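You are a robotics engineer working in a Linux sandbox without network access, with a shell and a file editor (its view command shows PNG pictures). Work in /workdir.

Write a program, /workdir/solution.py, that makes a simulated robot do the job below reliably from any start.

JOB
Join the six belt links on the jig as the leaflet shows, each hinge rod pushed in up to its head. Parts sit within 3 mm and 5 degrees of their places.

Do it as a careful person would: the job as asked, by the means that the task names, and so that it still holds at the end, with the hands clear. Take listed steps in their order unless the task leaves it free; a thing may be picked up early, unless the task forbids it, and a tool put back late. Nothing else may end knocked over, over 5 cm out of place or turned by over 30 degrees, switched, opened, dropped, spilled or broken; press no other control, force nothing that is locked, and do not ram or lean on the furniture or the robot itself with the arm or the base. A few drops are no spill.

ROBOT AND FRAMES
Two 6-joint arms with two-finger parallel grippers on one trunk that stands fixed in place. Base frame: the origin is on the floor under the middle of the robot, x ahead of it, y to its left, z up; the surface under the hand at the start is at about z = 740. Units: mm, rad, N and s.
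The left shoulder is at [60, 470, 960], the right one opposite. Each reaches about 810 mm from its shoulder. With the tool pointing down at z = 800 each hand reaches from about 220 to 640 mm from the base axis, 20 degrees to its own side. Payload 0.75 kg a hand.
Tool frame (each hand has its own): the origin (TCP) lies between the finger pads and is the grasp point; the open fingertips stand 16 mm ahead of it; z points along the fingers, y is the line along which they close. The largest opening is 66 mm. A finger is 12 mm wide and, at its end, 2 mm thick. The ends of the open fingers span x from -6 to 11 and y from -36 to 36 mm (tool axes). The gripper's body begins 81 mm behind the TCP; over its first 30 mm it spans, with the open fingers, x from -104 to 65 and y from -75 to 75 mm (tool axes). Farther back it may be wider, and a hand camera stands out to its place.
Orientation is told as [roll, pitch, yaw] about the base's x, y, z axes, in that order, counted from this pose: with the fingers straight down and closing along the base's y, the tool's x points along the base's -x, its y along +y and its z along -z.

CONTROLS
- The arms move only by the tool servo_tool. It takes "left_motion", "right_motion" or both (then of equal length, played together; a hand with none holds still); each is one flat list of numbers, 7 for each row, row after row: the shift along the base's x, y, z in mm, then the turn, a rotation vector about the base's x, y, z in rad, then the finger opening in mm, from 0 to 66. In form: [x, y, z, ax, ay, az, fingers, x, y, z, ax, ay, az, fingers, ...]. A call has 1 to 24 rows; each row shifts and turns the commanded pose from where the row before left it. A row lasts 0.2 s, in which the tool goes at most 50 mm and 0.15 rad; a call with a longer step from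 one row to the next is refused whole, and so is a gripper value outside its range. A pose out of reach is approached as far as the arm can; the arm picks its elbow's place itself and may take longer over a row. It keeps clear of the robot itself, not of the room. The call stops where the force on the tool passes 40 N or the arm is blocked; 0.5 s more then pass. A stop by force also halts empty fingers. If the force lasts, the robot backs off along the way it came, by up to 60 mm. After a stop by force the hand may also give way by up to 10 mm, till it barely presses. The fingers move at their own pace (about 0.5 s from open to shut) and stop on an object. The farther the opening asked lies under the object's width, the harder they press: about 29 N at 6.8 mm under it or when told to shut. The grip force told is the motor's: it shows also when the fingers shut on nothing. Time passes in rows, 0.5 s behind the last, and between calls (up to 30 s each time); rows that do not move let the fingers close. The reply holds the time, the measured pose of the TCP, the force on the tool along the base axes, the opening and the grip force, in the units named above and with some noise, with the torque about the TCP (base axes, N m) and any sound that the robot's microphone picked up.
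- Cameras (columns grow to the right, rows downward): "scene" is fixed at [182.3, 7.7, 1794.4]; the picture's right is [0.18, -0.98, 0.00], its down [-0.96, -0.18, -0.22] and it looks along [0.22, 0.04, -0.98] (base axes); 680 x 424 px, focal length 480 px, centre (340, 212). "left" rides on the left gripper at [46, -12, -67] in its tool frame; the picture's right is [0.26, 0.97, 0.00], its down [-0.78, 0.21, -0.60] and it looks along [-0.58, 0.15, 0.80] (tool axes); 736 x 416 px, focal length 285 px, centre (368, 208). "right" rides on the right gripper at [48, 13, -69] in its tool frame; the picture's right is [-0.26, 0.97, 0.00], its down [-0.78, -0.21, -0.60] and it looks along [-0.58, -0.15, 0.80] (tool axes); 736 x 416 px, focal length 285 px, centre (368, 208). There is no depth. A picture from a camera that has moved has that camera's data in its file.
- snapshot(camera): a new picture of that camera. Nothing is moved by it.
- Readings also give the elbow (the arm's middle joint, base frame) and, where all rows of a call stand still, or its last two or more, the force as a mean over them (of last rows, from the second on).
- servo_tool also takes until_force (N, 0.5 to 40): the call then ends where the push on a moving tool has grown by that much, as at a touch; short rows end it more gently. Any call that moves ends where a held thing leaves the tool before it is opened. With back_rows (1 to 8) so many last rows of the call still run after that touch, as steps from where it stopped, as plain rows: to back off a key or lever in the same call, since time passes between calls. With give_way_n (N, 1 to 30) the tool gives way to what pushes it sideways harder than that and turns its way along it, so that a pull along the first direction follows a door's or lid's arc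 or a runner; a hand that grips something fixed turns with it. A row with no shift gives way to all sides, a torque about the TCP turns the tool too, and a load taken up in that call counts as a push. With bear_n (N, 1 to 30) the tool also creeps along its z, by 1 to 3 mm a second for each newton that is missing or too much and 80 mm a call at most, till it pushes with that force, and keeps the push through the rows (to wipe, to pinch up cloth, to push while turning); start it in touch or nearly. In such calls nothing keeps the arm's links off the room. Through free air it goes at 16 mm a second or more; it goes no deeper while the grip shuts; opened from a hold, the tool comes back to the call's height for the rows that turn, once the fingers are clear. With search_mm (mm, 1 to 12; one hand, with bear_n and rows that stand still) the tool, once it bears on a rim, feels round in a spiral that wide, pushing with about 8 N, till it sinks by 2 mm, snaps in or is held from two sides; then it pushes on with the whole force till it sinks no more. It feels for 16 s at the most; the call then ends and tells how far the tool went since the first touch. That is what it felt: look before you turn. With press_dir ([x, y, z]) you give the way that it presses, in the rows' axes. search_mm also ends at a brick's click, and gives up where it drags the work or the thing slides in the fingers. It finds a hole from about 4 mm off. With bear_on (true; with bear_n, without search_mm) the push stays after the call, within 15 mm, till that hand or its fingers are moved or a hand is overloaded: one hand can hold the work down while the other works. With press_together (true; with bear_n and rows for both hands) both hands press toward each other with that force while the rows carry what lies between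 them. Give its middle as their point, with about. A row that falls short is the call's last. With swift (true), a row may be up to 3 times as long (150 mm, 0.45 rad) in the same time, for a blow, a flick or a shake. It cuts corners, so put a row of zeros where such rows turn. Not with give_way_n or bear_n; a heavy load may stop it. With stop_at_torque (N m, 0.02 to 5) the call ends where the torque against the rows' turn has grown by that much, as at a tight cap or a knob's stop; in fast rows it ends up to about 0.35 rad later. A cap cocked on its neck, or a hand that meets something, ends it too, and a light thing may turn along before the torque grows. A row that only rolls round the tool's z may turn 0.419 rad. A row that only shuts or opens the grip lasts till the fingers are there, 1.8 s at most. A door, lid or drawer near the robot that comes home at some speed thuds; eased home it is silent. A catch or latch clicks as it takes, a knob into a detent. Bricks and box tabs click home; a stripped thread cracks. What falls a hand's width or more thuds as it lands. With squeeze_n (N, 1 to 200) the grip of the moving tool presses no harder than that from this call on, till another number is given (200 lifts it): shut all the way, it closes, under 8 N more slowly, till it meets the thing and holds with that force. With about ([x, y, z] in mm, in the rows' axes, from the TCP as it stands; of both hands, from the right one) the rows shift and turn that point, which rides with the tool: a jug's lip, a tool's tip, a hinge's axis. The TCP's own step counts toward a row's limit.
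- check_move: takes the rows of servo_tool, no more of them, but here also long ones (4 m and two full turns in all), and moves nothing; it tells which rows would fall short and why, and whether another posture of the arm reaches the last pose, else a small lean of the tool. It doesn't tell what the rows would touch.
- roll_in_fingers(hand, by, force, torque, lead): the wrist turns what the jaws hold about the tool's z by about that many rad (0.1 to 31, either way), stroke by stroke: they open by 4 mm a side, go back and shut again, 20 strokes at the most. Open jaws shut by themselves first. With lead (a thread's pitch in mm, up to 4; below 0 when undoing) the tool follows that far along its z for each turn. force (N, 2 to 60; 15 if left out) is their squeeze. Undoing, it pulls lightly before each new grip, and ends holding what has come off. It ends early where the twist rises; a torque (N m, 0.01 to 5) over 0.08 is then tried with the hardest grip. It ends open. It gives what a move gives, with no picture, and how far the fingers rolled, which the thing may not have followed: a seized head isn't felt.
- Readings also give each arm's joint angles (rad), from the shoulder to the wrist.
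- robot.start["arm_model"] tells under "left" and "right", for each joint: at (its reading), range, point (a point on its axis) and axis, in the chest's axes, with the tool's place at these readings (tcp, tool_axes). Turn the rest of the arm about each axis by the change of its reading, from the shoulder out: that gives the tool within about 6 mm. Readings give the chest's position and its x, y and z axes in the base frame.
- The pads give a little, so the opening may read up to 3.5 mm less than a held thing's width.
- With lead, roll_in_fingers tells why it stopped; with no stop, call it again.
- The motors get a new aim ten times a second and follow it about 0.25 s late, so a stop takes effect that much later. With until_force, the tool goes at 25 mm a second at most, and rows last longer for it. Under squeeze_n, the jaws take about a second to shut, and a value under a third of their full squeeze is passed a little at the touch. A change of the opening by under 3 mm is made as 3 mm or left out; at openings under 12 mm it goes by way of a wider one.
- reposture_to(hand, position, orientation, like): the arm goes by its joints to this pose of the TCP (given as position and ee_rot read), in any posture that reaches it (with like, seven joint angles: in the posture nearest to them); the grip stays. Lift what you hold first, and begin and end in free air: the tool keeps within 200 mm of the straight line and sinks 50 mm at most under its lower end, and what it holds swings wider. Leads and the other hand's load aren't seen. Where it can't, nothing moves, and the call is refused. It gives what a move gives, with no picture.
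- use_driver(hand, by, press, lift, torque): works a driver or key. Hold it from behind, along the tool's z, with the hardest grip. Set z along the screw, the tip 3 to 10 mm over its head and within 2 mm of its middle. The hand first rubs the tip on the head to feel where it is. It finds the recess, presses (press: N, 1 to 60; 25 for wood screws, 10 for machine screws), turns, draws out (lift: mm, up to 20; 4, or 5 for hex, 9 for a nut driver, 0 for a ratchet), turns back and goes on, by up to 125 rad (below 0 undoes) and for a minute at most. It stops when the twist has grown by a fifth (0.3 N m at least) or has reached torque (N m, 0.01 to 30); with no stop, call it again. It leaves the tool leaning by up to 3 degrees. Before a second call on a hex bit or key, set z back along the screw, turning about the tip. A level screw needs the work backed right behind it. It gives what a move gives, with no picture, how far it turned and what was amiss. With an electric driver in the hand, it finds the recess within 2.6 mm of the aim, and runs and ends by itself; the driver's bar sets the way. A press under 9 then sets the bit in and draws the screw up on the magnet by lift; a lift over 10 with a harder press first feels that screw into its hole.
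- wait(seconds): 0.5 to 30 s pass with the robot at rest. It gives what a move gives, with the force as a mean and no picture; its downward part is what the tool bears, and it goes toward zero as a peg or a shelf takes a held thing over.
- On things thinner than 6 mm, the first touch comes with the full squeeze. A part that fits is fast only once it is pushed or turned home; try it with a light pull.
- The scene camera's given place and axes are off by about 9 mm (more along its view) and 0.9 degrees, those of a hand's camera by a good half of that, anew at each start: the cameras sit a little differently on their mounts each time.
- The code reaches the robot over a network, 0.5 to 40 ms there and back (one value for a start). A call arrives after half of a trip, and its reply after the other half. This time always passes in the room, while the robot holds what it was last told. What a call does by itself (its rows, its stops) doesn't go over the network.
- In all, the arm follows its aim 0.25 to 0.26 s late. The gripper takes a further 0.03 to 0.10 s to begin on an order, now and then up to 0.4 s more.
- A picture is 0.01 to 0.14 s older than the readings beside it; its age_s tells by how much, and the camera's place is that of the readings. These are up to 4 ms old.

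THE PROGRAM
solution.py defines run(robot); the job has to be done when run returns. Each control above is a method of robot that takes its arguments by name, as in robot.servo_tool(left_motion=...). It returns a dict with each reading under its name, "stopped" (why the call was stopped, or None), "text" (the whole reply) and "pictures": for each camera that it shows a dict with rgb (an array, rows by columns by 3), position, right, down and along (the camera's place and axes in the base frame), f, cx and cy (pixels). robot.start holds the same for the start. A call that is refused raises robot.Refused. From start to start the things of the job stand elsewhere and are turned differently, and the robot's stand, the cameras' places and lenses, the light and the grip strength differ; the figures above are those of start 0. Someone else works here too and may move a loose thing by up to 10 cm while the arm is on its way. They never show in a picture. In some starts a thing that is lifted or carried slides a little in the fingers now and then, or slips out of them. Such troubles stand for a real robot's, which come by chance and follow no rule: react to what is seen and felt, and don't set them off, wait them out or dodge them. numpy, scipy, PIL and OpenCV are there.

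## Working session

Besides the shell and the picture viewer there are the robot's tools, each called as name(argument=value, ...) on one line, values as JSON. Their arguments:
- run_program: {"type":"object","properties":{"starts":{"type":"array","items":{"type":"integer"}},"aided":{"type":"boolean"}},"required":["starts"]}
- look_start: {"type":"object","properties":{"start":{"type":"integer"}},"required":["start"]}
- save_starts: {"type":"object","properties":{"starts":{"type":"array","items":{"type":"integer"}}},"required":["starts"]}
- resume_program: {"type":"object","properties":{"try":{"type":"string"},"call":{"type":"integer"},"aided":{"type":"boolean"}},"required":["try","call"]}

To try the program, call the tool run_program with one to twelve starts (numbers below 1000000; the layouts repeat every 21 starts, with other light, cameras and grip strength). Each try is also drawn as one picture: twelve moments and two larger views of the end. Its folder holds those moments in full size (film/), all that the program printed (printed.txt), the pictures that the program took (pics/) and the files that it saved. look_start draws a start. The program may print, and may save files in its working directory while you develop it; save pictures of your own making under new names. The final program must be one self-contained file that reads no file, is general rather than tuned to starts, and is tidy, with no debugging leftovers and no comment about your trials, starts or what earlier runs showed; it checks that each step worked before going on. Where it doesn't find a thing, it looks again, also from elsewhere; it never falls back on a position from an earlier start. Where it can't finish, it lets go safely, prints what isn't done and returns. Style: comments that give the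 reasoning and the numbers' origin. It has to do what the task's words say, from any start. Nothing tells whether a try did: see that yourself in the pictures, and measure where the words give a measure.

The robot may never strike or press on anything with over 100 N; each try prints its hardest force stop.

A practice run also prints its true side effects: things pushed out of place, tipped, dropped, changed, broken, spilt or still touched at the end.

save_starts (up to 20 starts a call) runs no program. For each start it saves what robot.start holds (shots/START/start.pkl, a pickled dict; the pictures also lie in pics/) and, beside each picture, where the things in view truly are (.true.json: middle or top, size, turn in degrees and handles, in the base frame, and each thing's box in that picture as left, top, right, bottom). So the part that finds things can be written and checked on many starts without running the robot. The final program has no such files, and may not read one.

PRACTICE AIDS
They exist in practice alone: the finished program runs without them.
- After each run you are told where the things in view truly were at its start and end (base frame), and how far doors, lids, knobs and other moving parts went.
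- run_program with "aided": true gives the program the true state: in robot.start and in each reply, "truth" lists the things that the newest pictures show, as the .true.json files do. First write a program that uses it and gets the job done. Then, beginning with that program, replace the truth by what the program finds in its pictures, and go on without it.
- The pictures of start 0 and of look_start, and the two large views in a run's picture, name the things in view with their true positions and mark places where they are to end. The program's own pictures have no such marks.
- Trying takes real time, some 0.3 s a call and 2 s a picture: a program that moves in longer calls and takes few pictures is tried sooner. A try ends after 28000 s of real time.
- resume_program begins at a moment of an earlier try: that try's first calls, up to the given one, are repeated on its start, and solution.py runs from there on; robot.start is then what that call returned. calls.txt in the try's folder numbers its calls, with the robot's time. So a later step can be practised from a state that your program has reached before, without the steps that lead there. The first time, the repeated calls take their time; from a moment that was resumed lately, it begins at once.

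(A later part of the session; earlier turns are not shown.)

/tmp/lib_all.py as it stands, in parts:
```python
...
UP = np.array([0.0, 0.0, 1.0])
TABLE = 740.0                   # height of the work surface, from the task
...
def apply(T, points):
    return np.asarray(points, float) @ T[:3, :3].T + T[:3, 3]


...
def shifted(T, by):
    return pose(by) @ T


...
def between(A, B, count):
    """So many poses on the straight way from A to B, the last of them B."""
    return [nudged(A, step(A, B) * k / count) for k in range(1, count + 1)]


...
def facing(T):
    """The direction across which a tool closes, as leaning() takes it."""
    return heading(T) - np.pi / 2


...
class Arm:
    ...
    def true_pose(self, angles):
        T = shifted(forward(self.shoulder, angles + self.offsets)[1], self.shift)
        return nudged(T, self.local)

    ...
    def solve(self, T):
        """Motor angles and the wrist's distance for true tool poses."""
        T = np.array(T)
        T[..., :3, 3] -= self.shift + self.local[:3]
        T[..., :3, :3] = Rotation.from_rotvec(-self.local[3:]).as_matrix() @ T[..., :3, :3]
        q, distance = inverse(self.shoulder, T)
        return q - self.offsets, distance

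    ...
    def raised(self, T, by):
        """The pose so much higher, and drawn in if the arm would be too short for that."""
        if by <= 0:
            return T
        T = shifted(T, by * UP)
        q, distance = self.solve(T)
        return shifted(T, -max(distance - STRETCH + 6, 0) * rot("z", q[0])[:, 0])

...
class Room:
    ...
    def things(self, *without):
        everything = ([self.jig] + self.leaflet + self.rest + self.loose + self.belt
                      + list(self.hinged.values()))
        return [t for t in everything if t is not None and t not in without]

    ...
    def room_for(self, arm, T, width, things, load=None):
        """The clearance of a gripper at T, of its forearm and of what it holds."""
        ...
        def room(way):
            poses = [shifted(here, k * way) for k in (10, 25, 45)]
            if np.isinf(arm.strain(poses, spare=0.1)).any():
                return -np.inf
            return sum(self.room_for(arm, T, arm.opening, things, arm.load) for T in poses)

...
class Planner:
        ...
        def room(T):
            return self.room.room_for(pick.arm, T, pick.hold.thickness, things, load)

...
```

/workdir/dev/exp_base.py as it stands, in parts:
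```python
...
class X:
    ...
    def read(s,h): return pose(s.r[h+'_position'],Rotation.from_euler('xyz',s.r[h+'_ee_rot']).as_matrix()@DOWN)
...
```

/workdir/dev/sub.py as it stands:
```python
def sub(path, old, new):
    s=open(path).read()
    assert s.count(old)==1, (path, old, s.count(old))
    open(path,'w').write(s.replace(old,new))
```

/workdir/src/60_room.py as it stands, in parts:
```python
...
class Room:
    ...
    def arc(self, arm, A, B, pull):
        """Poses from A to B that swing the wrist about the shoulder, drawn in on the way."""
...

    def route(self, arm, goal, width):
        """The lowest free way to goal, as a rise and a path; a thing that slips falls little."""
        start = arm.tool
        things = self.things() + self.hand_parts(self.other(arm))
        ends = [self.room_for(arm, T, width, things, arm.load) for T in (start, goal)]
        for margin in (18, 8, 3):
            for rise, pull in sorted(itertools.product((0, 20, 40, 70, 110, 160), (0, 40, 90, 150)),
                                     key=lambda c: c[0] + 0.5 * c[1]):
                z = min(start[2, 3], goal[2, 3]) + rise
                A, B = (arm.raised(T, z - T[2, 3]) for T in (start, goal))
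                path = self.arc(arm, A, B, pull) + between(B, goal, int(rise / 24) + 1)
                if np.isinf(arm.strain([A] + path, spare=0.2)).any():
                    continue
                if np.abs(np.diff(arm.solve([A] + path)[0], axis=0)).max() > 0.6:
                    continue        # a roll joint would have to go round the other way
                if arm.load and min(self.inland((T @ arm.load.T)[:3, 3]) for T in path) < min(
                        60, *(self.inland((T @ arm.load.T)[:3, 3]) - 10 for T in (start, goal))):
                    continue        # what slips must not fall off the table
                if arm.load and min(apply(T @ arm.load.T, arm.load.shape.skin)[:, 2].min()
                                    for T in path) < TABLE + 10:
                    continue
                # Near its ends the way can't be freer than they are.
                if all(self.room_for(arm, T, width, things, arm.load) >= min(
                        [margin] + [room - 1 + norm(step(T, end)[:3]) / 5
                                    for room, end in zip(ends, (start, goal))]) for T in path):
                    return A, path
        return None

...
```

```bash
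cd /workdir && cat dev/survey_test.py && cat dev/plan_test.py && cat dev/rodplan_test.py && cat /tmp/r.py; cat dev/dbg.py; cat dev/resume_rods.py
```

```text
import sys,os,re; sys.path.insert(0,'dev')
from dbg import *
def truth(s):
    T=json.load(open(f'shots/{s if os.path.exists(f"shots/{s}") else s%21 if s%21<20 else 1007}/pics/000_scene.true.json'))['things']
    return [(t['name'].split()[0].replace('hinge','orange'),np.array(t['centre'][:2]),t['yaw']) for t in T if 'link' in t['name'] or 'hinge' in t['name']]
def do(path):
    view=View(pic(path)); table=find_table(view)
    jig=find_jig(view,table)
    if jig is None: return view,[], 'NO JIG', None
    room=Room.__new__(Room); room.jig=Thing(JIG,jig); room.table=table; room.leaflet=[];room.rest=[];room.belt=[];room.hinged={};room.spotted=[];room.ghosts=[];room.arms=[]
    room.overview=lambda:View(pic(path))
    room.survey()
    txt=' '.join(f'{c[0]}{len(room.lying_about(s))}' for c,s in [*LINKS.items(),('r',ROD)])+f' leaflet{len(room.leaflet)} rest{len(room.rest)} table {(room.table>0).sum()*4/1e6:.2f}'
    s=int(re.search(r'(?:start|ov)(\d+)',path)[1]); tr=truth(s)
    m=np.zeros(2)
    for L in (room.lying_about(*LINKS.values()),room.loose):
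      ds=[]
      for t in L:
        c=[x for x in tr if x[0]==t.shape.colour]
        if c:
            x=min(c,key=lambda x:norm(x[1]-t.middle[:2]-m)); ds.append((t,x[1]-t.middle[:2],np.degrees(heading(t.T))-x[2]-90))
      m=np.median([d[1] for d in ds],0)
    R=[x for x in tr if x[0]=='orange']; mid=np.mean([x[1] for x in R],0)
    for r in room.rest: txt+=f' rest {(mid-m-r.T[:2,3])@r.T[:2,:2]//1} {(np.degrees(heading(r.T))-R[0][2])%180-90:.0f}'
    if any(np.cos(heading(t.T))<0 for t in room.lying_about(ROD)): txt+=' FLIPPED'
    for t,d,a in ds:
        a=(a+90)%180-90
        if norm(d-m)>14 or abs(a)>7: txt+=f' BAD {t.shape.colour}{t.middle[:2].round()} {(d-m).round()} {a:.0f}'
    return view,room.things(),txt+f' shift {m.round()}',room
if __name__=='__main__':
    ims=[]; L=open('my/parked.txt').read().split('\n')
    if sys.argv[1:]: L=[p for p in L if any(re.search(rf'(start|ov){s}\b',p) for s in sys.argv[1:])]
    for p in L:
        view,things,txt,room=do(p); print(p.split('/')[1],txt,flush=True)
        im=overlay(view,[tuple(t) for t in things if len(t.shape.edges)] or [(JIG,pose())],s=1,full=True,text=p.split('/')[1]+' '+txt,flip=False); d=ImageDraw.Draw(im)
        if room:
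            c=cv2.findContours((room.table>0).astype('u1'),cv2.RETR_EXTERNAL,cv2.CHAIN_APPROX_SIMPLE)[0]
            if c:
                P=PLAN[c[0][:,0,1],c[0][:,0,0]]; uv=view.project(np.c_[P,np.full(len(P),TABLE)])[0]; d.line([tuple(x) for x in uv]+[tuple(uv[0])],fill='yellow')
            for t in room.rest:
                uv=view.project(apply(t.T,[(-100,-40,15),(100,-40,15),(100,40,15),(-100,40,15),(-100,-40,15)]))[0]; d.line([tuple(x) for x in uv],fill='blue')
        ims.append(im)
    sheet(ims[:6],maxw=1400)
import sys,os; sys.path.insert(0,'dev')
from dbg import *
S=pickle.load(open('my/layouts.pkl','rb'))
class Fake: start=survey(0)[0]
def mk(i):
    s=S[i]; room=Room(Fake)
    for a in room.arms: a.shift=np.r_[-s['shift'],0]
    room.jig=Thing(JIG,s['jig']); room.leaflet=[Thing(LEAFLET,s['leaflet'])]; room.rest=[Thing(REST,s['rest'])]; room.table=s['table']
    room.loose=[Thing(LINKS[c],T) for c in s['links'] for T in s['links'][c]]+[Thing(ROD,T) for T in s['rods']]
    room.jig.T=room.jig.T.copy(); room.jig.T[2,3]=JIG_Z
    seed=int(os.environ.get('SEED',0))
    if seed:
        rng=np.random.default_rng(seed*100+i)
        for l in room.lying_about(*LINKS.values()): l.T=l.T@twist(np.r_[rng.normal(size=2)*2.5,0,0,0,rng.normal()*.04])
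        if seed>=10:
            l=room.lying_about(*LINKS.values())[rng.integers(6)]
            for _ in range(200):
                a=rng.uniform(0,6.283); T=shifted(l.T,rng.uniform(50,100)*np.r_[np.cos(a),np.sin(a),0])@pose(R=rot('z',rng.normal()*.3))
                if clearance(apply(T,l.shape.skin),room.things(l))>5 and room.inland(T[:3,3])>50 and clearance(np.array([T[:3,3]+(0,0,40)]),[room.jig])>10: l.T=T; break
        for a in room.arms: a.shift=a.shift+rng.normal(size=3)*(4,4,2); a.offsets=rng.normal(size=6)*(.012,.012,.012,.035,.035,.035)
    for a in room.arms:
        a.angles=a.goal=a.solve(pose(a.shoulder+a.shift+(100,a.side*270,40),leaning(a.side*1.2,0)))[0]
    return room
def desc(p):
    lean=np.degrees(np.arccos(-p.tool[2,2]))
    return f'{p.thing.shape.colour[0]}{p.arm.hand[0].upper()}{p.cost:.1f} l{lean:.0f} '+('K' if p.hold.thickness>12 else 'T' if p.hold in TILTING_HOLDS else 'o' if p.hold.square else 'Y')+f'{apply(p.hold.T,FINGER_TIP)[1]:.0f}'+(f' w{p.width:.0f}' if p.width!=22 else '')+(f' sl{norm(p.slide):.0f}' if p.slide.any() else '')+(' ax' if p.way[2]>-.999 else '')
def setarm(a,T): a.angles=a.goal=a.solve(T)[0]
if __name__=='__main__':
  for i in map(int,sys.argv[1:]) if sys.argv[1:] else range(20):
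    room=mk(i); P=Planner(room); t0=time.time(); out=f'{i}:'
    for n in range(14):
        if len(room.belt)==6: break
        p,place=P.next_link_move()
        if p is None: out+=' STUCK '+str([(l.shape.colour[0],*l.T[:2,3].round().tolist(),round(np.degrees(heading(l.T)))) for l in room.lying_about(*LINKS.values())]); break
        out+=' | '+desc(p); a=p.arm; q0=a.angles
        if room.route(a,shifted(p.tool,-HOVER*p.way),66) is None: out+=' NOWAY1'
        room.loose.remove(p.thing); setarm(a,shifted(p.tool,p.slide+20*UP)); a.load=Thing(p.thing.shape,inv(p.hold.T))
        T=room.jig.T@SLOTS[len(room.belt)] if place is None else place
        r=room.route(a,shifted(T@p.hold.T,40*UP),5)
        out+=' NOWAY2' if r is None else f' h{max(apply(x@a.load.T,(0,0,0))[2] for x in r[1])-TABLE:.0f}'
        a.load=None; a.angles=a.goal=q0
        if place is None: p.thing.T=T; room.belt.append(p.thing)
        else: p.thing.T=place; room.loose.append(p.thing); out+=f' >{(place[:2,3]-room.jig.T[:2,3]).round().astype(int).tolist()}'
    print(out,f'{time.time()-t0:.0f}s',flush=True)
import sys; sys.path.insert(0,'dev')
from plan_test import *
for i in map(int,sys.argv[1:]) if sys.argv[1:] else range(20):
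    room=mk(i); P=Planner(room); t0=time.time(); out=f'{i}:'
    room.jig.T[2,3]=JIG_Z; room.loose=room.lying_about(ROD); room.belt=[Thing(LINKS[c],room.jig.T@S_) for c,S_ in zip(BELT,SLOTS)]
    for a in room.arms: a.mount=pose((47,-12*a.side,-68))
    for n in range(12):
        if len(room.hinged)==5: break
        k=len(room.hinged); p,home,place=P.next_rod_move(k)
        if p is None: out+=' STUCK'; break
        a=p.arm; room.forget(p.thing); out+=f' | {a.hand[0].upper()}{p.cost:.1f} l{np.degrees(np.arccos(-p.tool[2,2])):.0f}'
        if place is None:
            poses=[home@pose((0,-b,0))@p.hold.T for b in (SHAFT+30,60,0)]
            busy=[(GRIPPER,T) for T in poses]+fingers(poses[0],OPENING); tg=apply(home,(0,-25,0))
            L=P.lookouts(room.other(a),tg,busy); q0=a.angles; a.load=Thing(ROD,inv(p.hold.T)); setarm(a,shifted(p.tool,25*UP)); w1=room.route(a,a.raised(poses[0],40),11); setarm(a,poses[0]); w2=[room.route(room.other(a),T,OPEN) is not None for T in L[:4]]; a.load=None; a.angles=a.goal=q0; out+=('' if w1 else ' NOWAY1')+('' if all(w2) else f' NOWAY2{w2}'); pu=P.runs(k,ROD_PUSHES,(50,-5),0,[])
            out+=f' r{np.degrees(np.arccos(home[2,2])):.0f}'+(f' d{norm((L[0]@room.other(a).mount)[:3,3]-tg):.0f}' if L else ' NOLOOK')+(f' p{pu[0][1].hand[0]}{pu[0][0]:.1f}' if pu else ' NOPUSH')
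            room.hinged[k]=Thing(ROD,home)
        else: p.thing.T=place; room.loose.append(p.thing); out+=f' >{(place[:2,3]-room.jig.T[:2,3]).round().astype(int).tolist()}'
    print(out,f'{time.time()-t0:.0f}s',flush=True)
import sys; sys.path.insert(0,'dev')
from dbg import *
rng=np.random.default_rng(0)
for run,st in (('025_start23',271),('025_start38',356),('025_start1014',264)):
    room=load_state(f'runs/{run}/state_{st}.pkl'); P=Planner(room); base=list(room.loose)
    for k in range(14):
        c=['blue','white'][k%2]; shape=LINKS[c]
        tilt=rot('y',2.2 if c=='white' else 2.6) if k<12 else rot('x',np.pi/2)
        while True:
            R=rot('z',rng.uniform(0,6.28))@tilt
            p=apply(room.jig.T,(rng.uniform(-330,200),rng.uniform(-170,150),0)); p[2]=TABLE-(shape.skin@R[2]).min()-2
            t=Thing(shape,pose(p,R),True)
            if clearance(apply(t.T,shape.skin),room.things())>3: break
        room.loose=base+[t]; t0=time.time(); cost,pick,place=P.rescue(t); room.loose=base
        txt=f'{run} {c} {(p-room.jig.T[:3,3])[:2].round()} hd {np.degrees(np.arctan2(R[1,1],R[0,1])):.0f} cost {cost:.1f} {time.time()-t0:.1f}s'
        if pick:
            tool=place@pick.hold.T; arm=pick.arm
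            txt+=f' {arm.hand} thick {pick.hold.thickness} lean {np.degrees(np.arccos(-pick.tool[2,2])):.0f} -> {np.degrees(np.arccos(-tool[2,2])):.0f} slant {np.degrees(np.arccos(place[2,2])):.0f} move {norm(place[:2,3]-p[:2]):.0f} slide {norm(pick.slide):.0f}'
            a0=arm.angles; arm.angles=arm.solve(arm.raised(shifted(pick.tool,pick.slide),28))[0]; arm.load=Thing(shape,inv(pick.hold.T))
            r=room.route(arm,shifted(tool,35*UP),pick.hold.thickness); txt+=f' route {r and len(r[1])}'
            arm.angles=a0; arm.load=None
        print(txt,flush=True)
import sys,glob,pickle,time
import numpy as np
np.set_printoptions(precision=2,suppress=True,linewidth=220)
def lib():
    g={}
    src=''.join(open(f).read() for f in sorted(glob.glob('/workdir/src/*.py')))
    open('/tmp/lib_all.py','w').write(src)
    exec(compile(src,'/tmp/lib_all.py','exec'),g); return g
globals().update({k:v for k,v in lib().items() if not k.startswith('__')})
from PIL import Image,ImageDraw
def overlay(view,parts,s=2,pad=15,full=False,text='',flip=True):
    P,T=view.outline(parts); uv=view.project(P)[0]
    if len(P)==0: full=True
    a=np.zeros(2,int) if full else np.maximum(uv.min(0)-pad,0).astype(int); b=view.size if full else np.minimum(uv.max(0)+pad,view.size).astype(int)
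    im=Image.fromarray(view.rgb[a[1]:b[1],a[0]:b[0]].astype('u1')); im=im.resize((int(im.width*s),int(im.height*s)),Image.BICUBIC); d=ImageDraw.Draw(im)
    if len(P):
        gap,st=view.nearest_edges(uv,view.normals(P,T),2)
        for p,e,w in zip((uv-a+.5)*s,gap,st): d.rectangle([p[0]-(s>1.5),p[1]-(s>1.5),p[0],p[1]],fill='cyan' if w<view.faint else 'lime' if abs(e)<.8 else 'red')
    if flip: im=im.rotate(180)
    ImageDraw.Draw(im).text((2,2),text,fill='magenta'); return im
def sheet(ims,out='/workdir/my/a.png',maxw=1600):
    W=Image.new('RGB',(maxw,6000));x=y=hh=mx=0
    for im in ims:
        if x+im.width>maxw and x: x=0;y+=hh;hh=0
        W.paste(im,(x,y));x+=im.width;hh=max(hh,im.height);mx=max(mx,x)
    W.crop((0,0,mx,y+hh)).save(out)
R0=np.diag([-1.,1,-1])
def readpose(r,h): return pose(r[h+'_position'],Rotation.from_euler('xyz',r[h+'_ee_rot']).as_matrix()@R0)
def survey(i): return pickle.load(open(glob.glob(f'/workdir/runs/00[56]_start{i}/log.pkl')[0],'rb'))
_SH = dict(JIG=JIG, ROD=ROD, LEAFLET=LEAFLET, REST=REST, GRIPPER=GRIPPER, **LINKS, **{f'F{k}': v for k, v in FINGERS.items()}, **{f'S{k}': v for k, v in FINGER_SHADES.items()})
def load_state(path):
    memo = {}
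    def u(o):
        if isinstance(o, tuple) and isinstance(o[0], str) and o[0] == 'T': return Thing(_SH[o[1]], o[2]) if len(o) == 3 else memo.setdefault(o[4], Thing(_SH[o[1]], o[2], o[3]))
        if isinstance(o, tuple) and isinstance(o[0], str) and o[0] == 'A':
            a = Arm.__new__(Arm); vars(a).update({k: u(v) for k, v in o[1].items()}); a.robot = None; return a
        if isinstance(o, list): return [u(v) for v in o]
        if isinstance(o, dict): return {k: u(v) for k, v in o.items()}
        return o
    room = Room.__new__(Room); vars(room).update(u(pickle.load(open(path, 'rb')))); room.robot = None
    if 'links' in vars(room): room.loose = vars(room).pop('links') + vars(room).pop('rods'); room.spotted = []; room.ghosts = []; room.lost = []
    return room
def load_fit(path):
    d=pickle.load(open(path,'rb'))
    d['views']=[View(dict(rgb=r,f=f,cx=c[0]+.5,cy=c[1]+.5),cam,[(_SH[a],b) for a,b in sc if a]) for r,f,c,cam,sc in d['views']]
    d['parts']=[(_SH[a],b) for a,b in d['parts']]
    return d
import json
def pic(path):
    j=json.load(open(path[:-3]+'json')); j['rgb']=np.array(Image.open(path).convert('RGB')); return j
def scene_at(run,call):
    """the scene picture taken at (or last before) this call"""
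    n=sum(1 for l in open(run+'/calls.txt') if int(l.split()[0])<=call and 'snapshot' in l)
    ps=sorted(glob.glob(run+'/pics/*.png')); last={}
    return ps
def dev_run(robot):
    import glob
    path = max(glob.glob('/workdir/runs/%s/state_*.pkl' % TRY), key=lambda p: int(p.split('_')[-1][:-4])) if STATE is None else '/workdir/runs/%s/state_%d.pkl' % (TRY, STATE)
    room = _load(robot, path); planner = Planner(room); _D['room'] = room
    for k in range(COUNT):
        room.survey()
        move_a_rod(room, planner)
    room.survey()
```

```bash
cd /workdir && wc -l my/parked.txt && (timeout 550 python dev/survey_test.py > /tmp/survey.txt 2>&1 &) ; SEED=1 timeout 500 python dev/plan_test.py 2>&1 | cut -c1-260; cat /tmp/survey.txt
```

```text
43 my/parked.txt
0: | wL2.4 l28 o8 sl32 h60 >[108, 87] | bL0.1 l28 o8 h85 | wL0.1 l28 o8 h130 | bL0.6 l20 o8 sl10 h85 | yL0.1 l28 o8 h130 | wL0.4 l41 o0 h130 | bL1.0 l46 o-14 h130 23s
1: | bR1.9 l28 o17 sl20 h90 >[-132, 138] | wL1.0 l35 o8 w12 sl20 h40 >[108, 138] | bL0.1 l28 o8 h85 | wL0.5 l28 o8 sl10 h90 | bR0.1 l28 o8 h85 | yL1.0 l46 o-14 h130 | wL0.3 l35 o8 h130 >[-108, -6] | wR0.1 l28 o8 h85 | bL0.1 l28 o8 h40 >[-108, 90] | bR0.1 l28 o
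2: | bL3.0 l28 o-14 h90 | wL0.1 l28 o8 h130 | bL0.4 l10 o0 h130 | yL0.5 l28 o0 sl10 h130 | wL0.5 l46 o0 h130 | bR2.3 l20 o-14 w12 sl32 h85 25s
3: | bL0.3 l35 o8 h90 | wL0.4 l41 o8 h130 | bR1.1 l41 o0 h130 | yL0.1 l28 o8 h130 >[-132, 128] | yR0.3 l35 o8 h85 | wL0.1 l28 o8 h40 >[-108, 80] | wR0.2 l28 o8 h85 | bL0.5 l41 o0 h130 >[-108, 8] | bR0.1 l28 o8 h85 27s
4: | bL0.1 l28 o8 h90 | wL0.1 l28 o8 h90 | bL0.1 l28 o8 h130 | yL0.1 l28 o8 h130 | wL0.3 l35 o8 h130 | bL0.2 l20 o8 h130 >[-112, -13] | bR0.1 l28 o8 h85 22s
5: | bL0.1 l28 o8 h90 | wL0.1 l28 o8 h130 | bR0.2 l28 o0 h40 >[-120, -64] | bL0.4 l41 o8 h90 | yL0.5 l46 o0 h180 | wL0.1 l28 o8 h40 >[-120, 32] | wR0.9 l46 o0 h130 | bL2.5 l35 K7 h130 >[-96, -64] | bR0.4 l41 o0 h85 21s
6: | wL0.9 l28 o0 w12 sl20 h40 >[109, 146] | bL0.2 l20 o8 h85 | wL0.1 l28 o8 h130 | bL0.4 l41 o8 h130 | yL0.1 l28 o8 h130 | wL0.1 l28 o8 h130 | bL2.5 l10 K7 h40 >[133, 218] | bL0.5 l46 o8 h130 22s
7: | wL3.0 l35 K7 h40 >[85, 240] | bL1.2 l35 o0 h90 | wR0.4 l41 o0 h90 | bL0.1 l28 o8 h60 >[-107, 96] | bR0.1 l28 o8 h85 | yR1.6 l46 o-26 h130 | wL0.6 l41 o0 h130 >[-107, 48] | wR0.1 l28 o8 h85 | bL0.1 l28 o8 h40 >[-107, 96] | bR0.1 l28 o8 h85 27s
8: | bL0.1 l28 o8 h85 | wL0.1 l28 o8 h130 | bL0.1 l28 o8 h90 | yL0.3 l35 o8 h130 | wL1.0 l46 o-14 h130 | bL0.1 l28 o8 h40 >[-116, 91] | bR0.1 l28 o8 h85 28s
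9: | bL0.2 l20 o8 h90 | wL0.1 l28 o8 h90 | bL0.1 l28 o8 h130 | yL0.1 l28 o8 h130 | wL0.1 l28 o8 h130 | bL0.1 l28 o8 h130 18s
10: | bL2.4 l28 o0 w12 sl32 h90 | wL0.5 l28 o8 h90 | bL0.7 l46 o8 h130 | yL0.5 l46 o0 h130 | wL1.4 l46 o-26 h130 | bL0.2 l20 o8 h40 >[-125, 42] | bR0.4 l41 o8 h90 21s
11: | bL0.5 l28 o8 sl10 h90 | wL0.1 l28 o8 h90 | bL0.1 l28 o8 h130 | yL0.1 l28 o8 h130 | wL0.3 l35 o8 h130 | bL0.5 l46 o0 h130 20s
12: | bL0.1 l28 o8 h90 | wL0.1 l28 o8 h130 | bL0.1 l28 o8 h130 | yL0.1 l28 o8 h130 | wR0.9 l28 o0 sl20 h90 | bL0.2 l20 o8 h130 >[-100, 5] | bR0.1 l28 o8 h85 26s
13: | bL0.2 l20 o8 h85 | wL0.1 l28 o8 h130 | bL0.4 l41 o0 h130 | yL0.4 l10 o8 h40 >[-158, 163] | yR0.1 l28 o8 h130 | wR1.0 l28 o0 w12 sl20 h85 | bL0.4 l10 o8 h40 >[-110, 67] | bR0.1 l28 o8 h85 31s
14: | bL0.1 l28 o8 h85 | wL0.1 l28 o8 h130 | bL0.5 l41 o8 h130 | yL0.1 l28 o8 h130 | wL0.8 l35 o0 h130 | bL0.6 l0 o8 h40 >[-109, 1] | bR0.1 l28 o8 h85 18s
15: | bL0.1 l28 o8 h85 | wL0.1 l28 o8 h130 | bL0.4 l41 o8 h130 | yL0.5 l46 o0 h130 | wL0.2 l20 o8 h130 >[-113, 82] | wR0.3 l35 o8 h85 | bL0.1 l28 o8 h130 >[-113, 34] | bR0.1 l28 o8 h85 23s
16: | wL6.2 l41 T-27 w28 h96 >[-100, 184] | bL0.1 l28 o8 w12 h90 | wL0.3 l35 o0 h130 | bL1.7 l35 o-14 h130 | yL0.1 l28 o8 h40 >[-124, 112] | yR0.3 l35 o8 h130 | wR0.2 l28 o8 h85 | bL2.3 l20 K7 h130 >[-100, 16] | bR0.2 l20 o8 h85 22s
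17: | bL0.1 l28 o8 h85 | wL0.1 l28 o8 w12 h130 | bL0.2 l20 o8 h130 | yL0.5 l46 o8 h180 | wL0.3 l35 o8 h130 | bL1.4 l28 o-14 h130 16s
18: | bL0.4 l10 o0 h85 | wL0.2 l28 o8 h130 | bL0.9 l28 o0 sl20 h85 | yL0.5 l46 o0 h130 | wL0.2 l20 o8 h130 >[-112, 37] | wR0.1 l28 o8 h85 | bL0.4 l35 o0 h130 >[-112, -11] | bR0.1 l28 o8 h85 23s
19: | bL0.1 l28 o8 h85 | wL0.1 l28 o8 h130 | bL0.1 l28 o8 h85 | yL0.5 l46 o8 h130 | wL1.1 l28 o8 h130 >[-98, 0] | wR0.1 l28 o8 h85 | bL0.1 l28 o8 h130 >[-98, 0] | bR0.1 l28 o8 h85 24s
ov1014.png b3 y1 w1 r5 leaflet1 rest1 table 0.83 rest [  1. -10.] -1 shift [-8. 13.]
ov1034.png b3 y1 w2 r5 leaflet1 rest1 table 0.80 rest [-5. -9.] -2 shift [1. 1.]
ov1058.png b3 y1 w2 r5 leaflet1 rest1 table 0.90 rest [  1. -10.] 2 BAD blue[317. 413.] [ 4. 15.] -0 shift [-1. 42.]
023_start1050 b3 y1 w2 r5 leaflet1 rest1 table 0.81 rest [-9.  6.] 1 shift [ -9. -16.]
023_start1043 b3 y1 w2 r5 leaflet1 rest1 table 0.90 rest [-6.  3.] -1 shift [-3.  1.]
023_start1038 b3 y1 w2 r4 leaflet1 rest1 table 0.90 rest [ 0. -9.] 0 shift [-8. 10.]
023_start1035 b3 y1 w2 r5 leaflet1 rest1 table 0.94 rest [-4. -6.] 3 BAD white[557. 261.] [-4.  0.] 7 shift [ -7. -18.]
023_start1024 b3 y1 w2 r5 leaflet1 rest1 table 0.90 rest [-2.  9.] 1 shift [ 2. 16.]
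023_start1003 b3 y1 w2 r5 leaflet1 rest1 table 0.88 rest [-1.  9.] 1 shift [-10.  16.]
023_start1001 b3 y1 w2 r5 leaflet1 rest1 table 0.82 rest [-2. 11.] 3 shift [14. -4.]
019_start52 b3 y1 w2 r5 leaflet1 rest1 table 0.82 rest [ 0. -8.] 0 shift [-10. -10.]
019_start47 b3 y1 w2 r5 leaflet1 rest1 table 0.78 rest [ 5. -9.] -2 shift [ 10. -13.]
019_start38 b3 y1 w2 r5 leaflet1 rest1 table 0.92 rest [ 1. -4.] 0 shift [ 5. 22.]
019_start30 b3 y1 w2 r5 leaflet1 rest1 table 0.85 rest [  1. -10.] 0 shift [ -1. -31.]
019_start28 b3 y1 w2 r5 leaflet1 rest1 table 0.90 rest [ 0. -9.] 0 shift [  6. -23.]
019_start27 b3 y1 w2 r5 leaflet1 rest1 table 0.91 rest [ 1. -4.] -1 shift [26. 21.]
019_start25 b3 y1 w2 r5 leaflet1 rest1 table 0.86 rest [ 1. -9.] 2 shift [-22.  23.]
019_start24 b3 y1 w2 r5 leaflet1 rest1 table 0.86 rest [ 1. -8.] -1 shift [-28.   7.]
019_start23 b3 y1 w2 r5 leaflet1 rest1 table 0.79 rest [-1.  4.] 0 shift [-17.  14.]
019_start22 b3 y1 w2 r5 leaflet1 rest1 table 0.91 rest [-2.  8.] 0 shift [-5. -9.]
019_start21 b3 y1 w2 r5 leaflet1 rest1 table 0.89 rest [-4.  8.] 1 shift [35. 33.]
019_start20 b3 y1 w2 r5 leaflet1 rest1 table 0.79 rest [-5.  9.] 0 shift [-24.  -9.]
017_start8 b3 y1 w2 r5 leaflet1 rest1 table 0.78 rest [ 5. -5.] -2 shift [-3. 12.]
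017_start6 b3 y1 w2 r5 leaflet1 rest1 table 0.89 rest [ 2. -8.] -1 shift [ 8. 26.]
017_start37 b3 y1 w2 r5 leaflet1 rest1 table 0.90 rest [-2.  3.] -3 shift [-4.  9.]
017_start31 b3 y1 w2 r5 leaflet1 rest1 table 0.79 rest [-1. -6.] 0 shift [ -8. -19.]
017_start26 b3 y1 w2 r5 leaflet1 rest1 table 0.79 rest [ 2. -6.] -2 shift [14.  7.]
017_start18 b3 y1 w2 r5 leaflet1 rest1 table 0.88 rest [4. 6.] 0 shift [-18.   6.]
017_start17 b3 y1 w2 r5 leaflet1 rest1 table 0.92 rest [-5. -7.] 0 shift [ 4. -4.]
017_start15 b3 y1 w2 r5 leaflet1 rest1 table 0.84 rest [ 3. -9.] 2 shift [  5. -18.]
017_start14 b3 y1 w2 r5 leaflet1 rest1 table 0.87 rest [-2.  6.] -1 shift [  5. -28.]
017_start13 b3 y1 w2 r5 leaflet1 rest1 table 0.81 rest [-2.  5.] 0 shift [ 4. 12.]
017_start12 b3 y1 w2 r5 leaflet1 rest1 table 0.88 rest [-2.  7.] -1 shift [ 14. -24.]
017_start11 b3 y1 w2 r5 leaflet1 rest1 table 0.83 rest [ 0. -9.] 0 shift [39. 13.]
014_start7 b3 y1 w2 r5 leaflet1 rest1 table 0.82 rest [  2. -10.] 0 shift [-15. -11.]
014_start5 b3 y1 w2 r5 leaflet1 rest1 table 0.83 rest [ 2. -9.] -2 shift [ -2. -20.]
014_start2 b3 y1 w2 r5 leaflet1 rest1 table 0.78 rest [0. 3.] 0 shift [-20.  15.]
014_start19 b3 y1 w2 r5 leaflet1 rest1 table 0.90 rest [  0. -16.] 3 shift [17. -5.]
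014_start10 b3 y1 w2 r5 leaflet1 rest1 table 0.81 rest [ 3. -3.] 0 shift [-8. 12.]
014_start1 b3 y1 w2 r5 leaflet1 rest1 table 0.92 rest [-1.  4.] 0 shift [ 33. -14.]
012_start9 b3 y1 w2 r5 leaflet1 rest1 table 0.80 rest [ 4. -9.] 0 shift [24.  3.]
012_start3 b3 y1 w2 r5 leaflet1 rest1 table 0.74 rest [  4. -14.] -1 shift [8. 1.]
012_start16 b3 y1 w2 r5 leaflet1 rest1 table 0.88 rest [-3. 11.] 1 shift [14.  9.]
012_start0 b3 y1 w2 r5 leaflet1 rest1 table 0.93 rest [5. 7.] 1 shift [-15.  10.]
```

```bash
cd /workdir && timeout 550 python /tmp/r.py 2>&1 | cut -c1-200
```

```text
025_start23 blue [-156.  188.] hd -41 cost 5.9 0.6s right thick 12.2 lean 44 -> 45 slant 60 move 48 slide 0 route None
025_start23 white [ 121. -102.] hd 96 cost inf 0.0s
025_start23 blue [-170. -101.] hd 66 cost 2.6 0.3s right thick 12.2 lean 29 -> 60 slant 60 move 44 slide 0 route 18
025_start23 white [-160.  107.] hd -162 cost 2.6 0.3s left thick 12.2 lean 6 -> 60 slant 60 move 35 slide 0 route 11
025_start23 blue [ 38. -34.] hd 83 cost inf 0.0s
025_start23 white [-126.  125.] hd -22 cost 1.9 0.6s left thick 12.2 lean 51 -> 46 slant 29 move 63 slide 0 route 17
025_start23 blue [ 128. -142.] hd -95 cost 2.6 0.3s right thick 12.2 lean 29 -> 60 slant 60 move 20 slide 0 route 16
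025_start23 white [  81. -112.] hd 120 cost inf 0.0s
025_start23 blue [-152. -134.] hd 176 cost 2.6 0.5s left thick 12.2 lean 29 -> 60 slant 60 move 57 slide 0 route None
025_start23 white [-24. 251.] hd -149 cost 1.9 0.5s left thick 12.2 lean 51 -> 46 slant 29 move 84 slide 0 route 37
025_start23 blue [-152.  209.] hd 17 cost 2.4 0.3s left thick 12.2 lean 44 -> 59 slant 46 move 67 slide 0 route 19
025_start23 white [-139.  226.] hd -124 cost 2.6 0.3s left thick 12.2 lean 6 -> 60 slant 60 move 20 slide 0 route 18
025_start23 blue [127.  -4.] hd 128 cost inf 0.0s
025_start23 white [148.   0.] hd -117 cost inf 0.0s
025_start38 blue [73. 86.] hd 71 cost inf 0.0s
025_start38 white [82. 49.] hd -91 cost 5.0 0.7s left thick 12.2 lean 6 -> 60 slant 60 move 24 slide 20 route 19
025_start38 blue [ 65. 269.] hd 65 cost inf 0.0s
025_start38 white [-166. -182.] hd 64 cost 2.1 0.5s right thick 12.2 lean 36 -> 61 slant 29 move 67 slide 0 route 17
025_start38 blue [ 135. -191.] hd 41 cost inf 0.0s
025_start38 white [ 114. -186.] hd 144 cost inf 0.0s
025_start38 blue [-95.  76.] hd 26 cost 3.0 0.2s left thick 12.2 lean 29 -> 60 slant 60 move 16 slide 10 route 20
025_start38 white [128.  95.] hd -76 cost 2.4 0.5s left thick 12.2 lean 21 -> 59 slant 46 move 33 slide 0 route 19
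025_start38 blue [-165.  -50.] hd 100 cost 2.6 0.3s left thick 12.2 lean 29 -> 60 slant 60 move 55 slide 0 route 16
025_start38 white [128.  57.] hd 3 cost inf 0.0s
025_start38 blue [-149. -115.] hd 114 cost 2.6 0.3s left thick 12.2 lean 29 -> 60 slant 60 move 43 slide 0 route 17
025_start38 white [140. 101.] hd -146 cost 1.9 0.6s left thick 12.2 lean 51 -> 46 slant 29 move 75 slide 0 route 20
025_start38 blue [-78.  33.] hd 21 cost 0.4 1.3s left thick 4.4 lean 49 -> 41 slant 0 move 67 slide 0 route 15
025_start38 white [-124. -119.] hd -56 cost 2.8 0.7s right thick 4.4 lean 0 -> 70 slant 20 move 77 slide 0 route 12
025_start1014 blue [ 96. 109.] hd 26 cost inf 0.0s
025_start1014 white [-144.  137.] hd 94 cost 2.4 0.4s left thick 12.2 lean 21 -> 59 slant 46 move 81 slide 0 route 22
025_start1014 blue [108. 262.] hd 70 cost inf 0.0s
025_start1014 white [  77. -188.] hd -94 cost 2.5 0.6s right thick 12.2 lean 36 -> 61 slant 29 move 40 slide 10 route 18
025_start1014 blue [107. 187.] hd -159 cost 2.4 0.4s left thick 12.2 lean 44 -> 59 slant 46 move 122 slide 0 route 19
025_start1014 white [-111.  163.] hd 88 cost 2.4 0.4s left thick 12.2 lean 21 -> 59 slant 46 move 105 slide 0 route 18
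025_start1014 blue [  69. -161.] hd 75 cost inf 0.0s
025_start1014 white [-124.  199.] hd 40 cost 2.4 0.4s left thick 12.2 lean 21 -> 59 slant 46 move 6 slide 0 route 16
025_start1014 blue [-117.  -48.] hd -29 cost 2.7 0.3s left thick 12.2 lean 29 -> 60 slant 60 move 34 slide 0 route 19
025_start1014 white [ -1. 227.] hd -62 cost 1.9 0.5s left thick 12.2 lean 51 -> 46 slant 29 move 110 slide 0 route 20
025_start1014 blue [ 79. 326.] hd -64 cost 2.4 0.4s left thick 12.2 lean 44 -> 59 slant 46 move 94 slide 0 route 20
025_start1014 white [-108.  -26.] hd 157 cost 2.4 0.5s left thick 12.2 lean 21 -> 59 slant 46 move 44 slide 0 route 17
025_start1014 blue [-149.  125.] hd 154 cost 1.6 0.4s left thick 4.4 lean 30 -> 40 slant 20 move 28 slide 0 route 15
025_start1014 white [122.  79.] hd 44 cost 3.1 0.4s left thick 4.4 lean 30 -> 60 slant 0 move 55 slide 10 route 27
```

```bash
cd /workdir && timeout 400 python dev/rodplan_test.py 0 3 7 12 16 2>&1 | cut -c1-260
```

```text
0: | R0.3 l41 r40 d190 pl0.0 | R0.2 l35 r29 d220 pl0.0 | R0.5 l28 r14 d220 pl0.0 | R0.3 l28 r0 d260 pl0.0 | R1.0 l28 r0 d260 pr0.0 8s
3: | R0.8 l41 r14 d220 pl0.0 | R1.6 l10 r14 d220 pl0.0 | R1.9 l10 r0 d260 pr0.0 | R2.6 l10 r0 d260 pr0.0 | R3.2 l10 r0 d260 pr0.0 5s
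7: | R0.3 l41 r14 d220 pl0.0 | R0.5 l41 r14 d220 pr0.0 | R1.4 l35 r0 d260 pr0.0 | R2.1 l10 r0 d260 pr0.0 | R2.2 l10 r0 d260 pr0.0 5s
12: | R0.3 l41 r40 d190 pl0.0 | R0.2 l28 r29 d220 pl0.0 | R0.7 l28 r14 d220 pl0.0 | R1.5 l28 r0 d260 pl0.0 | R2.2 l28 r0 d260 pr0.0 9s
16: | R0.2 l35 r14 d220 pl0.0 | R0.8 l28 r0 d260 pl0.0 | R0.9 l28 r0 d260 pr0.0 | R0.9 l28 r0 d260 pr0.0 | R1.1 l20 r0 d260 pr0.0 7s
```

```bash
cd /workdir && cat > /tmp/r2.py <<'EOF'
exec(open('/tmp/r.py').read().replace("            arm.angles=a0; arm.load=None","""            if r is None:
                print('  q start',arm.angles,'q goal',arm.solve(shifted(tool,35*UP))[0], 'rooms',[room.room_for(arm,T,12,room.things(),arm.load) for T in (arm.tool,shifted(tool,35*UP))], 'low',[apply(T@arm.load.T,shape.skin)[:,2].min()-TABLE for T in (arm.tool,shifted(tool,35*UP))], 'facing',facing(arm.tool),facing(tool))
            arm.angles=a0; arm.load=None""").replace("(('025_start23',271),('025_start38',356),('025_start1014',264))","(('025_start23',271),)"))
EOF
python /tmp/r2.py | grep -A1 "q start"
```

```text
  q start [ 1.34  0.89  1.18 -0.79  0.46  1.07] q goal [1.17 0.95 1.   0.55 0.51 2.35] rooms [np.float64(17.037360672963814), np.float64(24.58544928879182)] low [np.float64(26.0), np.float64(35.0)] facing 0.85852674278894 -1.5707963267948968
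025_start23 blue [-156.  188.] hd -41 cost 5.9 0.7s right thick 12.2 lean 44 -> 45 slant 60 move 48 slide 0 route None
--
  q start [-1.14  0.77  1.32 -0.38  0.62 -2.41] q goal [-1.45  1.02  0.99  1.14  1.24 -1.94] rooms [np.float64(27.274005167803693), np.float64(18.930387549630098)] low [np.float64(26.000000000000227), np.float64(35.0)] facing 1.5032401019957398 0.0
025_start23 blue [-152. -134.] hd 176 cost 2.6 0.5s left thick 12.2 lean 29 -> 60 slant 60 move 57 slide 0 route None
```

```bash
cd /workdir && cat dev/sub.py && python - <<'EOF'
import sys; sys.path.insert(0,'dev')
from sub import sub
sub('src/60_room.py','''    def route(self, arm, goal, width):''','''    def swing(self, arm, A, B):
        """Poses from A to B on which all joints turn evenly, so the wrist is never straight."""
        a, b = arm.solve([A, B])[0]
        count = int(np.abs(b - a).max() / 0.04) + 1
        return [arm.true_pose(a + (b - a) * k / count) for k in range(1, count + 1)]

    def route(self, arm, goal, width):''')
sub('src/60_room.py','''        for margin in (18, 8, 3):
            for rise, pull in sorted(itertools.product((0, 20, 40, 70, 110, 160), (0, 40, 90, 150)),
                                     key=lambda c: c[0] + 0.5 * c[1]):
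                z = min(start[2, 3], goal[2, 3]) + rise
                A, B = (arm.raised(T, z - T[2, 3]) for T in (start, goal))
                path = self.arc(arm, A, B, pull) + between(B, goal, int(rise / 24) + 1)
''','''        rises = (0, 20, 40, 70, 110, 160)
        arcs = sorted(itertools.product(rises, (0, 40, 90, 150)), key=lambda c: c[0] + 0.5 * c[1])
        for margin in (18, 8, 3):
            for rise, pull in arcs + [(rise, None) for rise in rises]:
                z = min(start[2, 3], goal[2, 3]) + rise
                A, B = (arm.raised(T, z - T[2, 3]) for T in (start, goal))
                path = self.swing(arm, A, B) if pull is None else self.arc(arm, A, B, pull)
                path += between(B, goal, int(rise / 24) + 1)
''')
EOF
timeout 550 python /tmp/r.py 2>&1 | grep -v inf | cut -c1-200 | head -12
```

```text
def sub(path, old, new):
    s=open(path).read()
    assert s.count(old)==1, (path, old, s.count(old))
    open(path,'w').write(s.replace(old,new))
025_start23 blue [-156.  188.] hd -41 cost 5.9 0.7s right thick 12.2 lean 44 -> 45 slant 60 move 48 slide 0 route 35
025_start23 blue [-170. -101.] hd 66 cost 2.6 0.4s right thick 12.2 lean 29 -> 60 slant 60 move 44 slide 0 route 18
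025_start23 white [-160.  107.] hd -162 cost 2.6 0.4s left thick 12.2 lean 6 -> 60 slant 60 move 35 slide 0 route 11
025_start23 white [-126.  125.] hd -22 cost 1.9 0.6s left thick 12.2 lean 51 -> 46 slant 29 move 63 slide 0 route 17
025_start23 blue [ 128. -142.] hd -95 cost 2.6 0.4s right thick 12.2 lean 29 -> 60 slant 60 move 20 slide 0 route 16
025_start23 blue [-152. -134.] hd 176 cost 2.6 0.5s left thick 12.2 lean 29 -> 60 slant 60 move 57 slide 0 route 39
025_start23 white [-24. 251.] hd -149 cost 1.9 0.5s left thick 12.2 lean 51 -> 46 slant 29 move 84 slide 0 route 37
025_start23 blue [-152.  209.] hd 17 cost 2.4 0.4s left thick 12.2 lean 44 -> 59 slant 46 move 67 slide 0 route 19
025_start23 white [-139.  226.] hd -124 cost 2.6 0.3s left thick 12.2 lean 6 -> 60 slant 60 move 20 slide 0 route 18
025_start38 white [82. 49.] hd -91 cost 5.0 0.8s left thick 12.2 lean 6 -> 60 slant 60 move 24 slide 20 route 19
025_start38 white [-166. -182.] hd 64 cost 2.1 0.5s right thick 12.2 lean 36 -> 61 slant 29 move 67 slide 0 route 17
025_start38 blue [-95.  76.] hd 26 cost 3.0 0.3s left thick 12.2 lean 29 -> 60 slant 60 move 16 slide 10 route 20
```

```bash
cd /workdir && for s in 23 38 1014; do echo == $s; grep "DROP\|MISHAP\|TAKE\|SURVEY" runs/025_start$s/log.txt | head -32 | cut -c1-220 | tail -9; ls runs/025_start$s/state_* | sed 's/.*state_//' | sort -n | head -20 | tr '\n' ' '; done; grep "DROP\|MISHAP" runs/025_start1038/log.txt | cut -c1-220
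```

```text
== 23
[742|2221] SURVEY belt 4 hinged [] links [('b', 541, 359)] rods 5 spotted 0
[888|2711] MISHAP no white link is to be had ['<module>', 'run', 'run', 'work', 'move_a_link']
[891|2713] SURVEY belt 4 hinged [] links [('b', 541, 359)] rods 5 spotted 0
[1037|3203] MISHAP no white link is to be had ['<module>', 'run', 'run', 'work', 'move_a_link']
[1040|3205] SURVEY belt 4 hinged [] links [('b', 541, 359)] rods 5 spotted 0
[1186|3691] MISHAP no white link is to be had ['<module>', 'run', 'run', 'work', 'move_a_link']
[1189|3693] SURVEY belt 4 hinged [] links [('b', 541, 359)] rods 5 spotted 0
[1335|4185] MISHAP no white link is to be had ['<module>', 'run', 'run', 'work', 'move_a_link']
[1338|4187] SURVEY belt 4 hinged [] links [('b', 541, 359)] rods 5 spotted 0
12.pkl 27.pkl 42.pkl 85.pkl 115.pkl 159.pkl 201.pkl 245.pkl 264.pkl 271.pkl 441.pkl 444.pkl 590.pkl 593.pkl 739.pkl 742.pkl 888.pkl 891.pkl 1037.pkl 1040.pkl == 38
[591|1632] TAKE white left cost 0.1 at [473.9 444.9 740. ] lean 28 tip [ 0.   8.  35.3] w 22.0 slide [0. 0. 0.] way [-0. -0. -1.]
[635|1720] SURVEY belt 5 hinged [] links [] rods 5 spotted 0
[635|1720] MISHAP no blue link is to be had ['<module>', 'run', 'run', 'work', 'move_a_link']
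[638|1726] SURVEY belt 5 hinged [] links [] rods 5 spotted 0
[777|2170] MISHAP no blue link is to be had ['<module>', 'run', 'run', 'work', 'move_a_link']
[780|2172] SURVEY belt 5 hinged [] links [] rods 5 spotted 0
[919|2611] MISHAP no blue link is to be had ['<module>', 'run', 'run', 'work', 'move_a_link']
[922|2613] SURVEY belt 5 hinged [] links [] rods 5 spotted 0
[1061|3056] MISHAP no blue link is to be had ['<module>', 'run', 'run', 'work', 'move_a_link']
12.pkl 26.pkl 42.pkl 66.pkl 73.pkl 270.pkl 289.pkl 294.pkl 344.pkl 349.pkl 356.pkl 551.pkl 591.pkl 635.pkl 638.pkl 777.pkl 780.pkl 919.pkl 922.pkl 1061.pkl == 1014
[1203|3900] MISHAP no white link is to be had ['<module>', 'run', 'run', 'work', 'move_a_link']
[1214|3932] SURVEY belt 4 hinged [] links [('b', 668, 432)] rods 5 spotted 0
[1362|4439] MISHAP no white link is to be had ['<module>', 'run', 'run', 'work', 'move_a_link']
[1373|4471] SURVEY belt 4 hinged [] links [('b', 668, 432)] rods 5 spotted 0
[1521|4986] MISHAP no white link is to be had ['<module>', 'run', 'run', 'work', 'move_a_link']
[1532|5018] SURVEY belt 4 hinged [] links [('b', 668, 432)] rods 5 spotted 0
[1680|5529] MISHAP no white link is to be had ['<module>', 'run', 'run', 'work', 'move_a_link']
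[1691|5561] SURVEY belt 4 hinged [] links [('b', 668, 432)] rods 5 spotted 0
[1839|6073] MISHAP no white link is to be had ['<module>', 'run', 'run', 'work', 'move_a_link']
20.pkl 42.pkl 66.pkl 264.pkl 312.pkl 359.pkl 408.pkl 419.pkl 567.pkl 578.pkl 726.pkl 737.pkl 885.pkl 896.pkl 1044.pkl 1055.pkl 1203.pkl 1214.pkl 1362.pkl 1373.pkl [0|0] DROP PLAN {('link', 3): (59.24776125811632, 9), ('link', 8): (None, 10), ('rod', 6): (34.792931510803, 4), ('rod', 1): (None, 7)}
[171|422] DROPPED blue [457.5 225.  884. ] from goal [-29.3  49.3  99. ] opening 0.0
[171|422] MISHAP the left arm stopped: the held thing left the tool ['move_a_link', 'seat_link', 'travel', 'try_to_travel', 'go']
[301|710] MISHAP the left arm stopped: stopped in row 3 (left hand): the held thing left the tool; the commanded pose is now the measured one ['move_a_link', 'seat_link', 'travel', 'try_to_travel', 'go']
[374|870] MISHAP the left arm stopped: stopped in row 4 (left hand): the held thing left the tool; the commanded pose is now the measured one ['work', 'move_a_link', 'take', 'take', 'go']
[450|1050] DROPPED orange [363.3 139.7 818.1] from goal [ -32.  -110.9   26.1] opening 0.0
[450|1050] MISHAP the left arm stopped: the held thing left the tool ['move_a_rod', 'thread', 'travel', 'try_to_travel', 'go']
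[755|1707] DROPPED orange [365.8  13.1 828.3] from goal [-29.7 -37.5  36.3] opening 0.0
[755|1707] MISHAP the right arm stopped: the held thing left the tool ['move_a_rod', 'thread', 'travel', 'try_to_travel', 'go']
[784|1793] MISHAP the fingers have missed the part ['run', 'work', 'move_a_rod', 'take', 'take']
```

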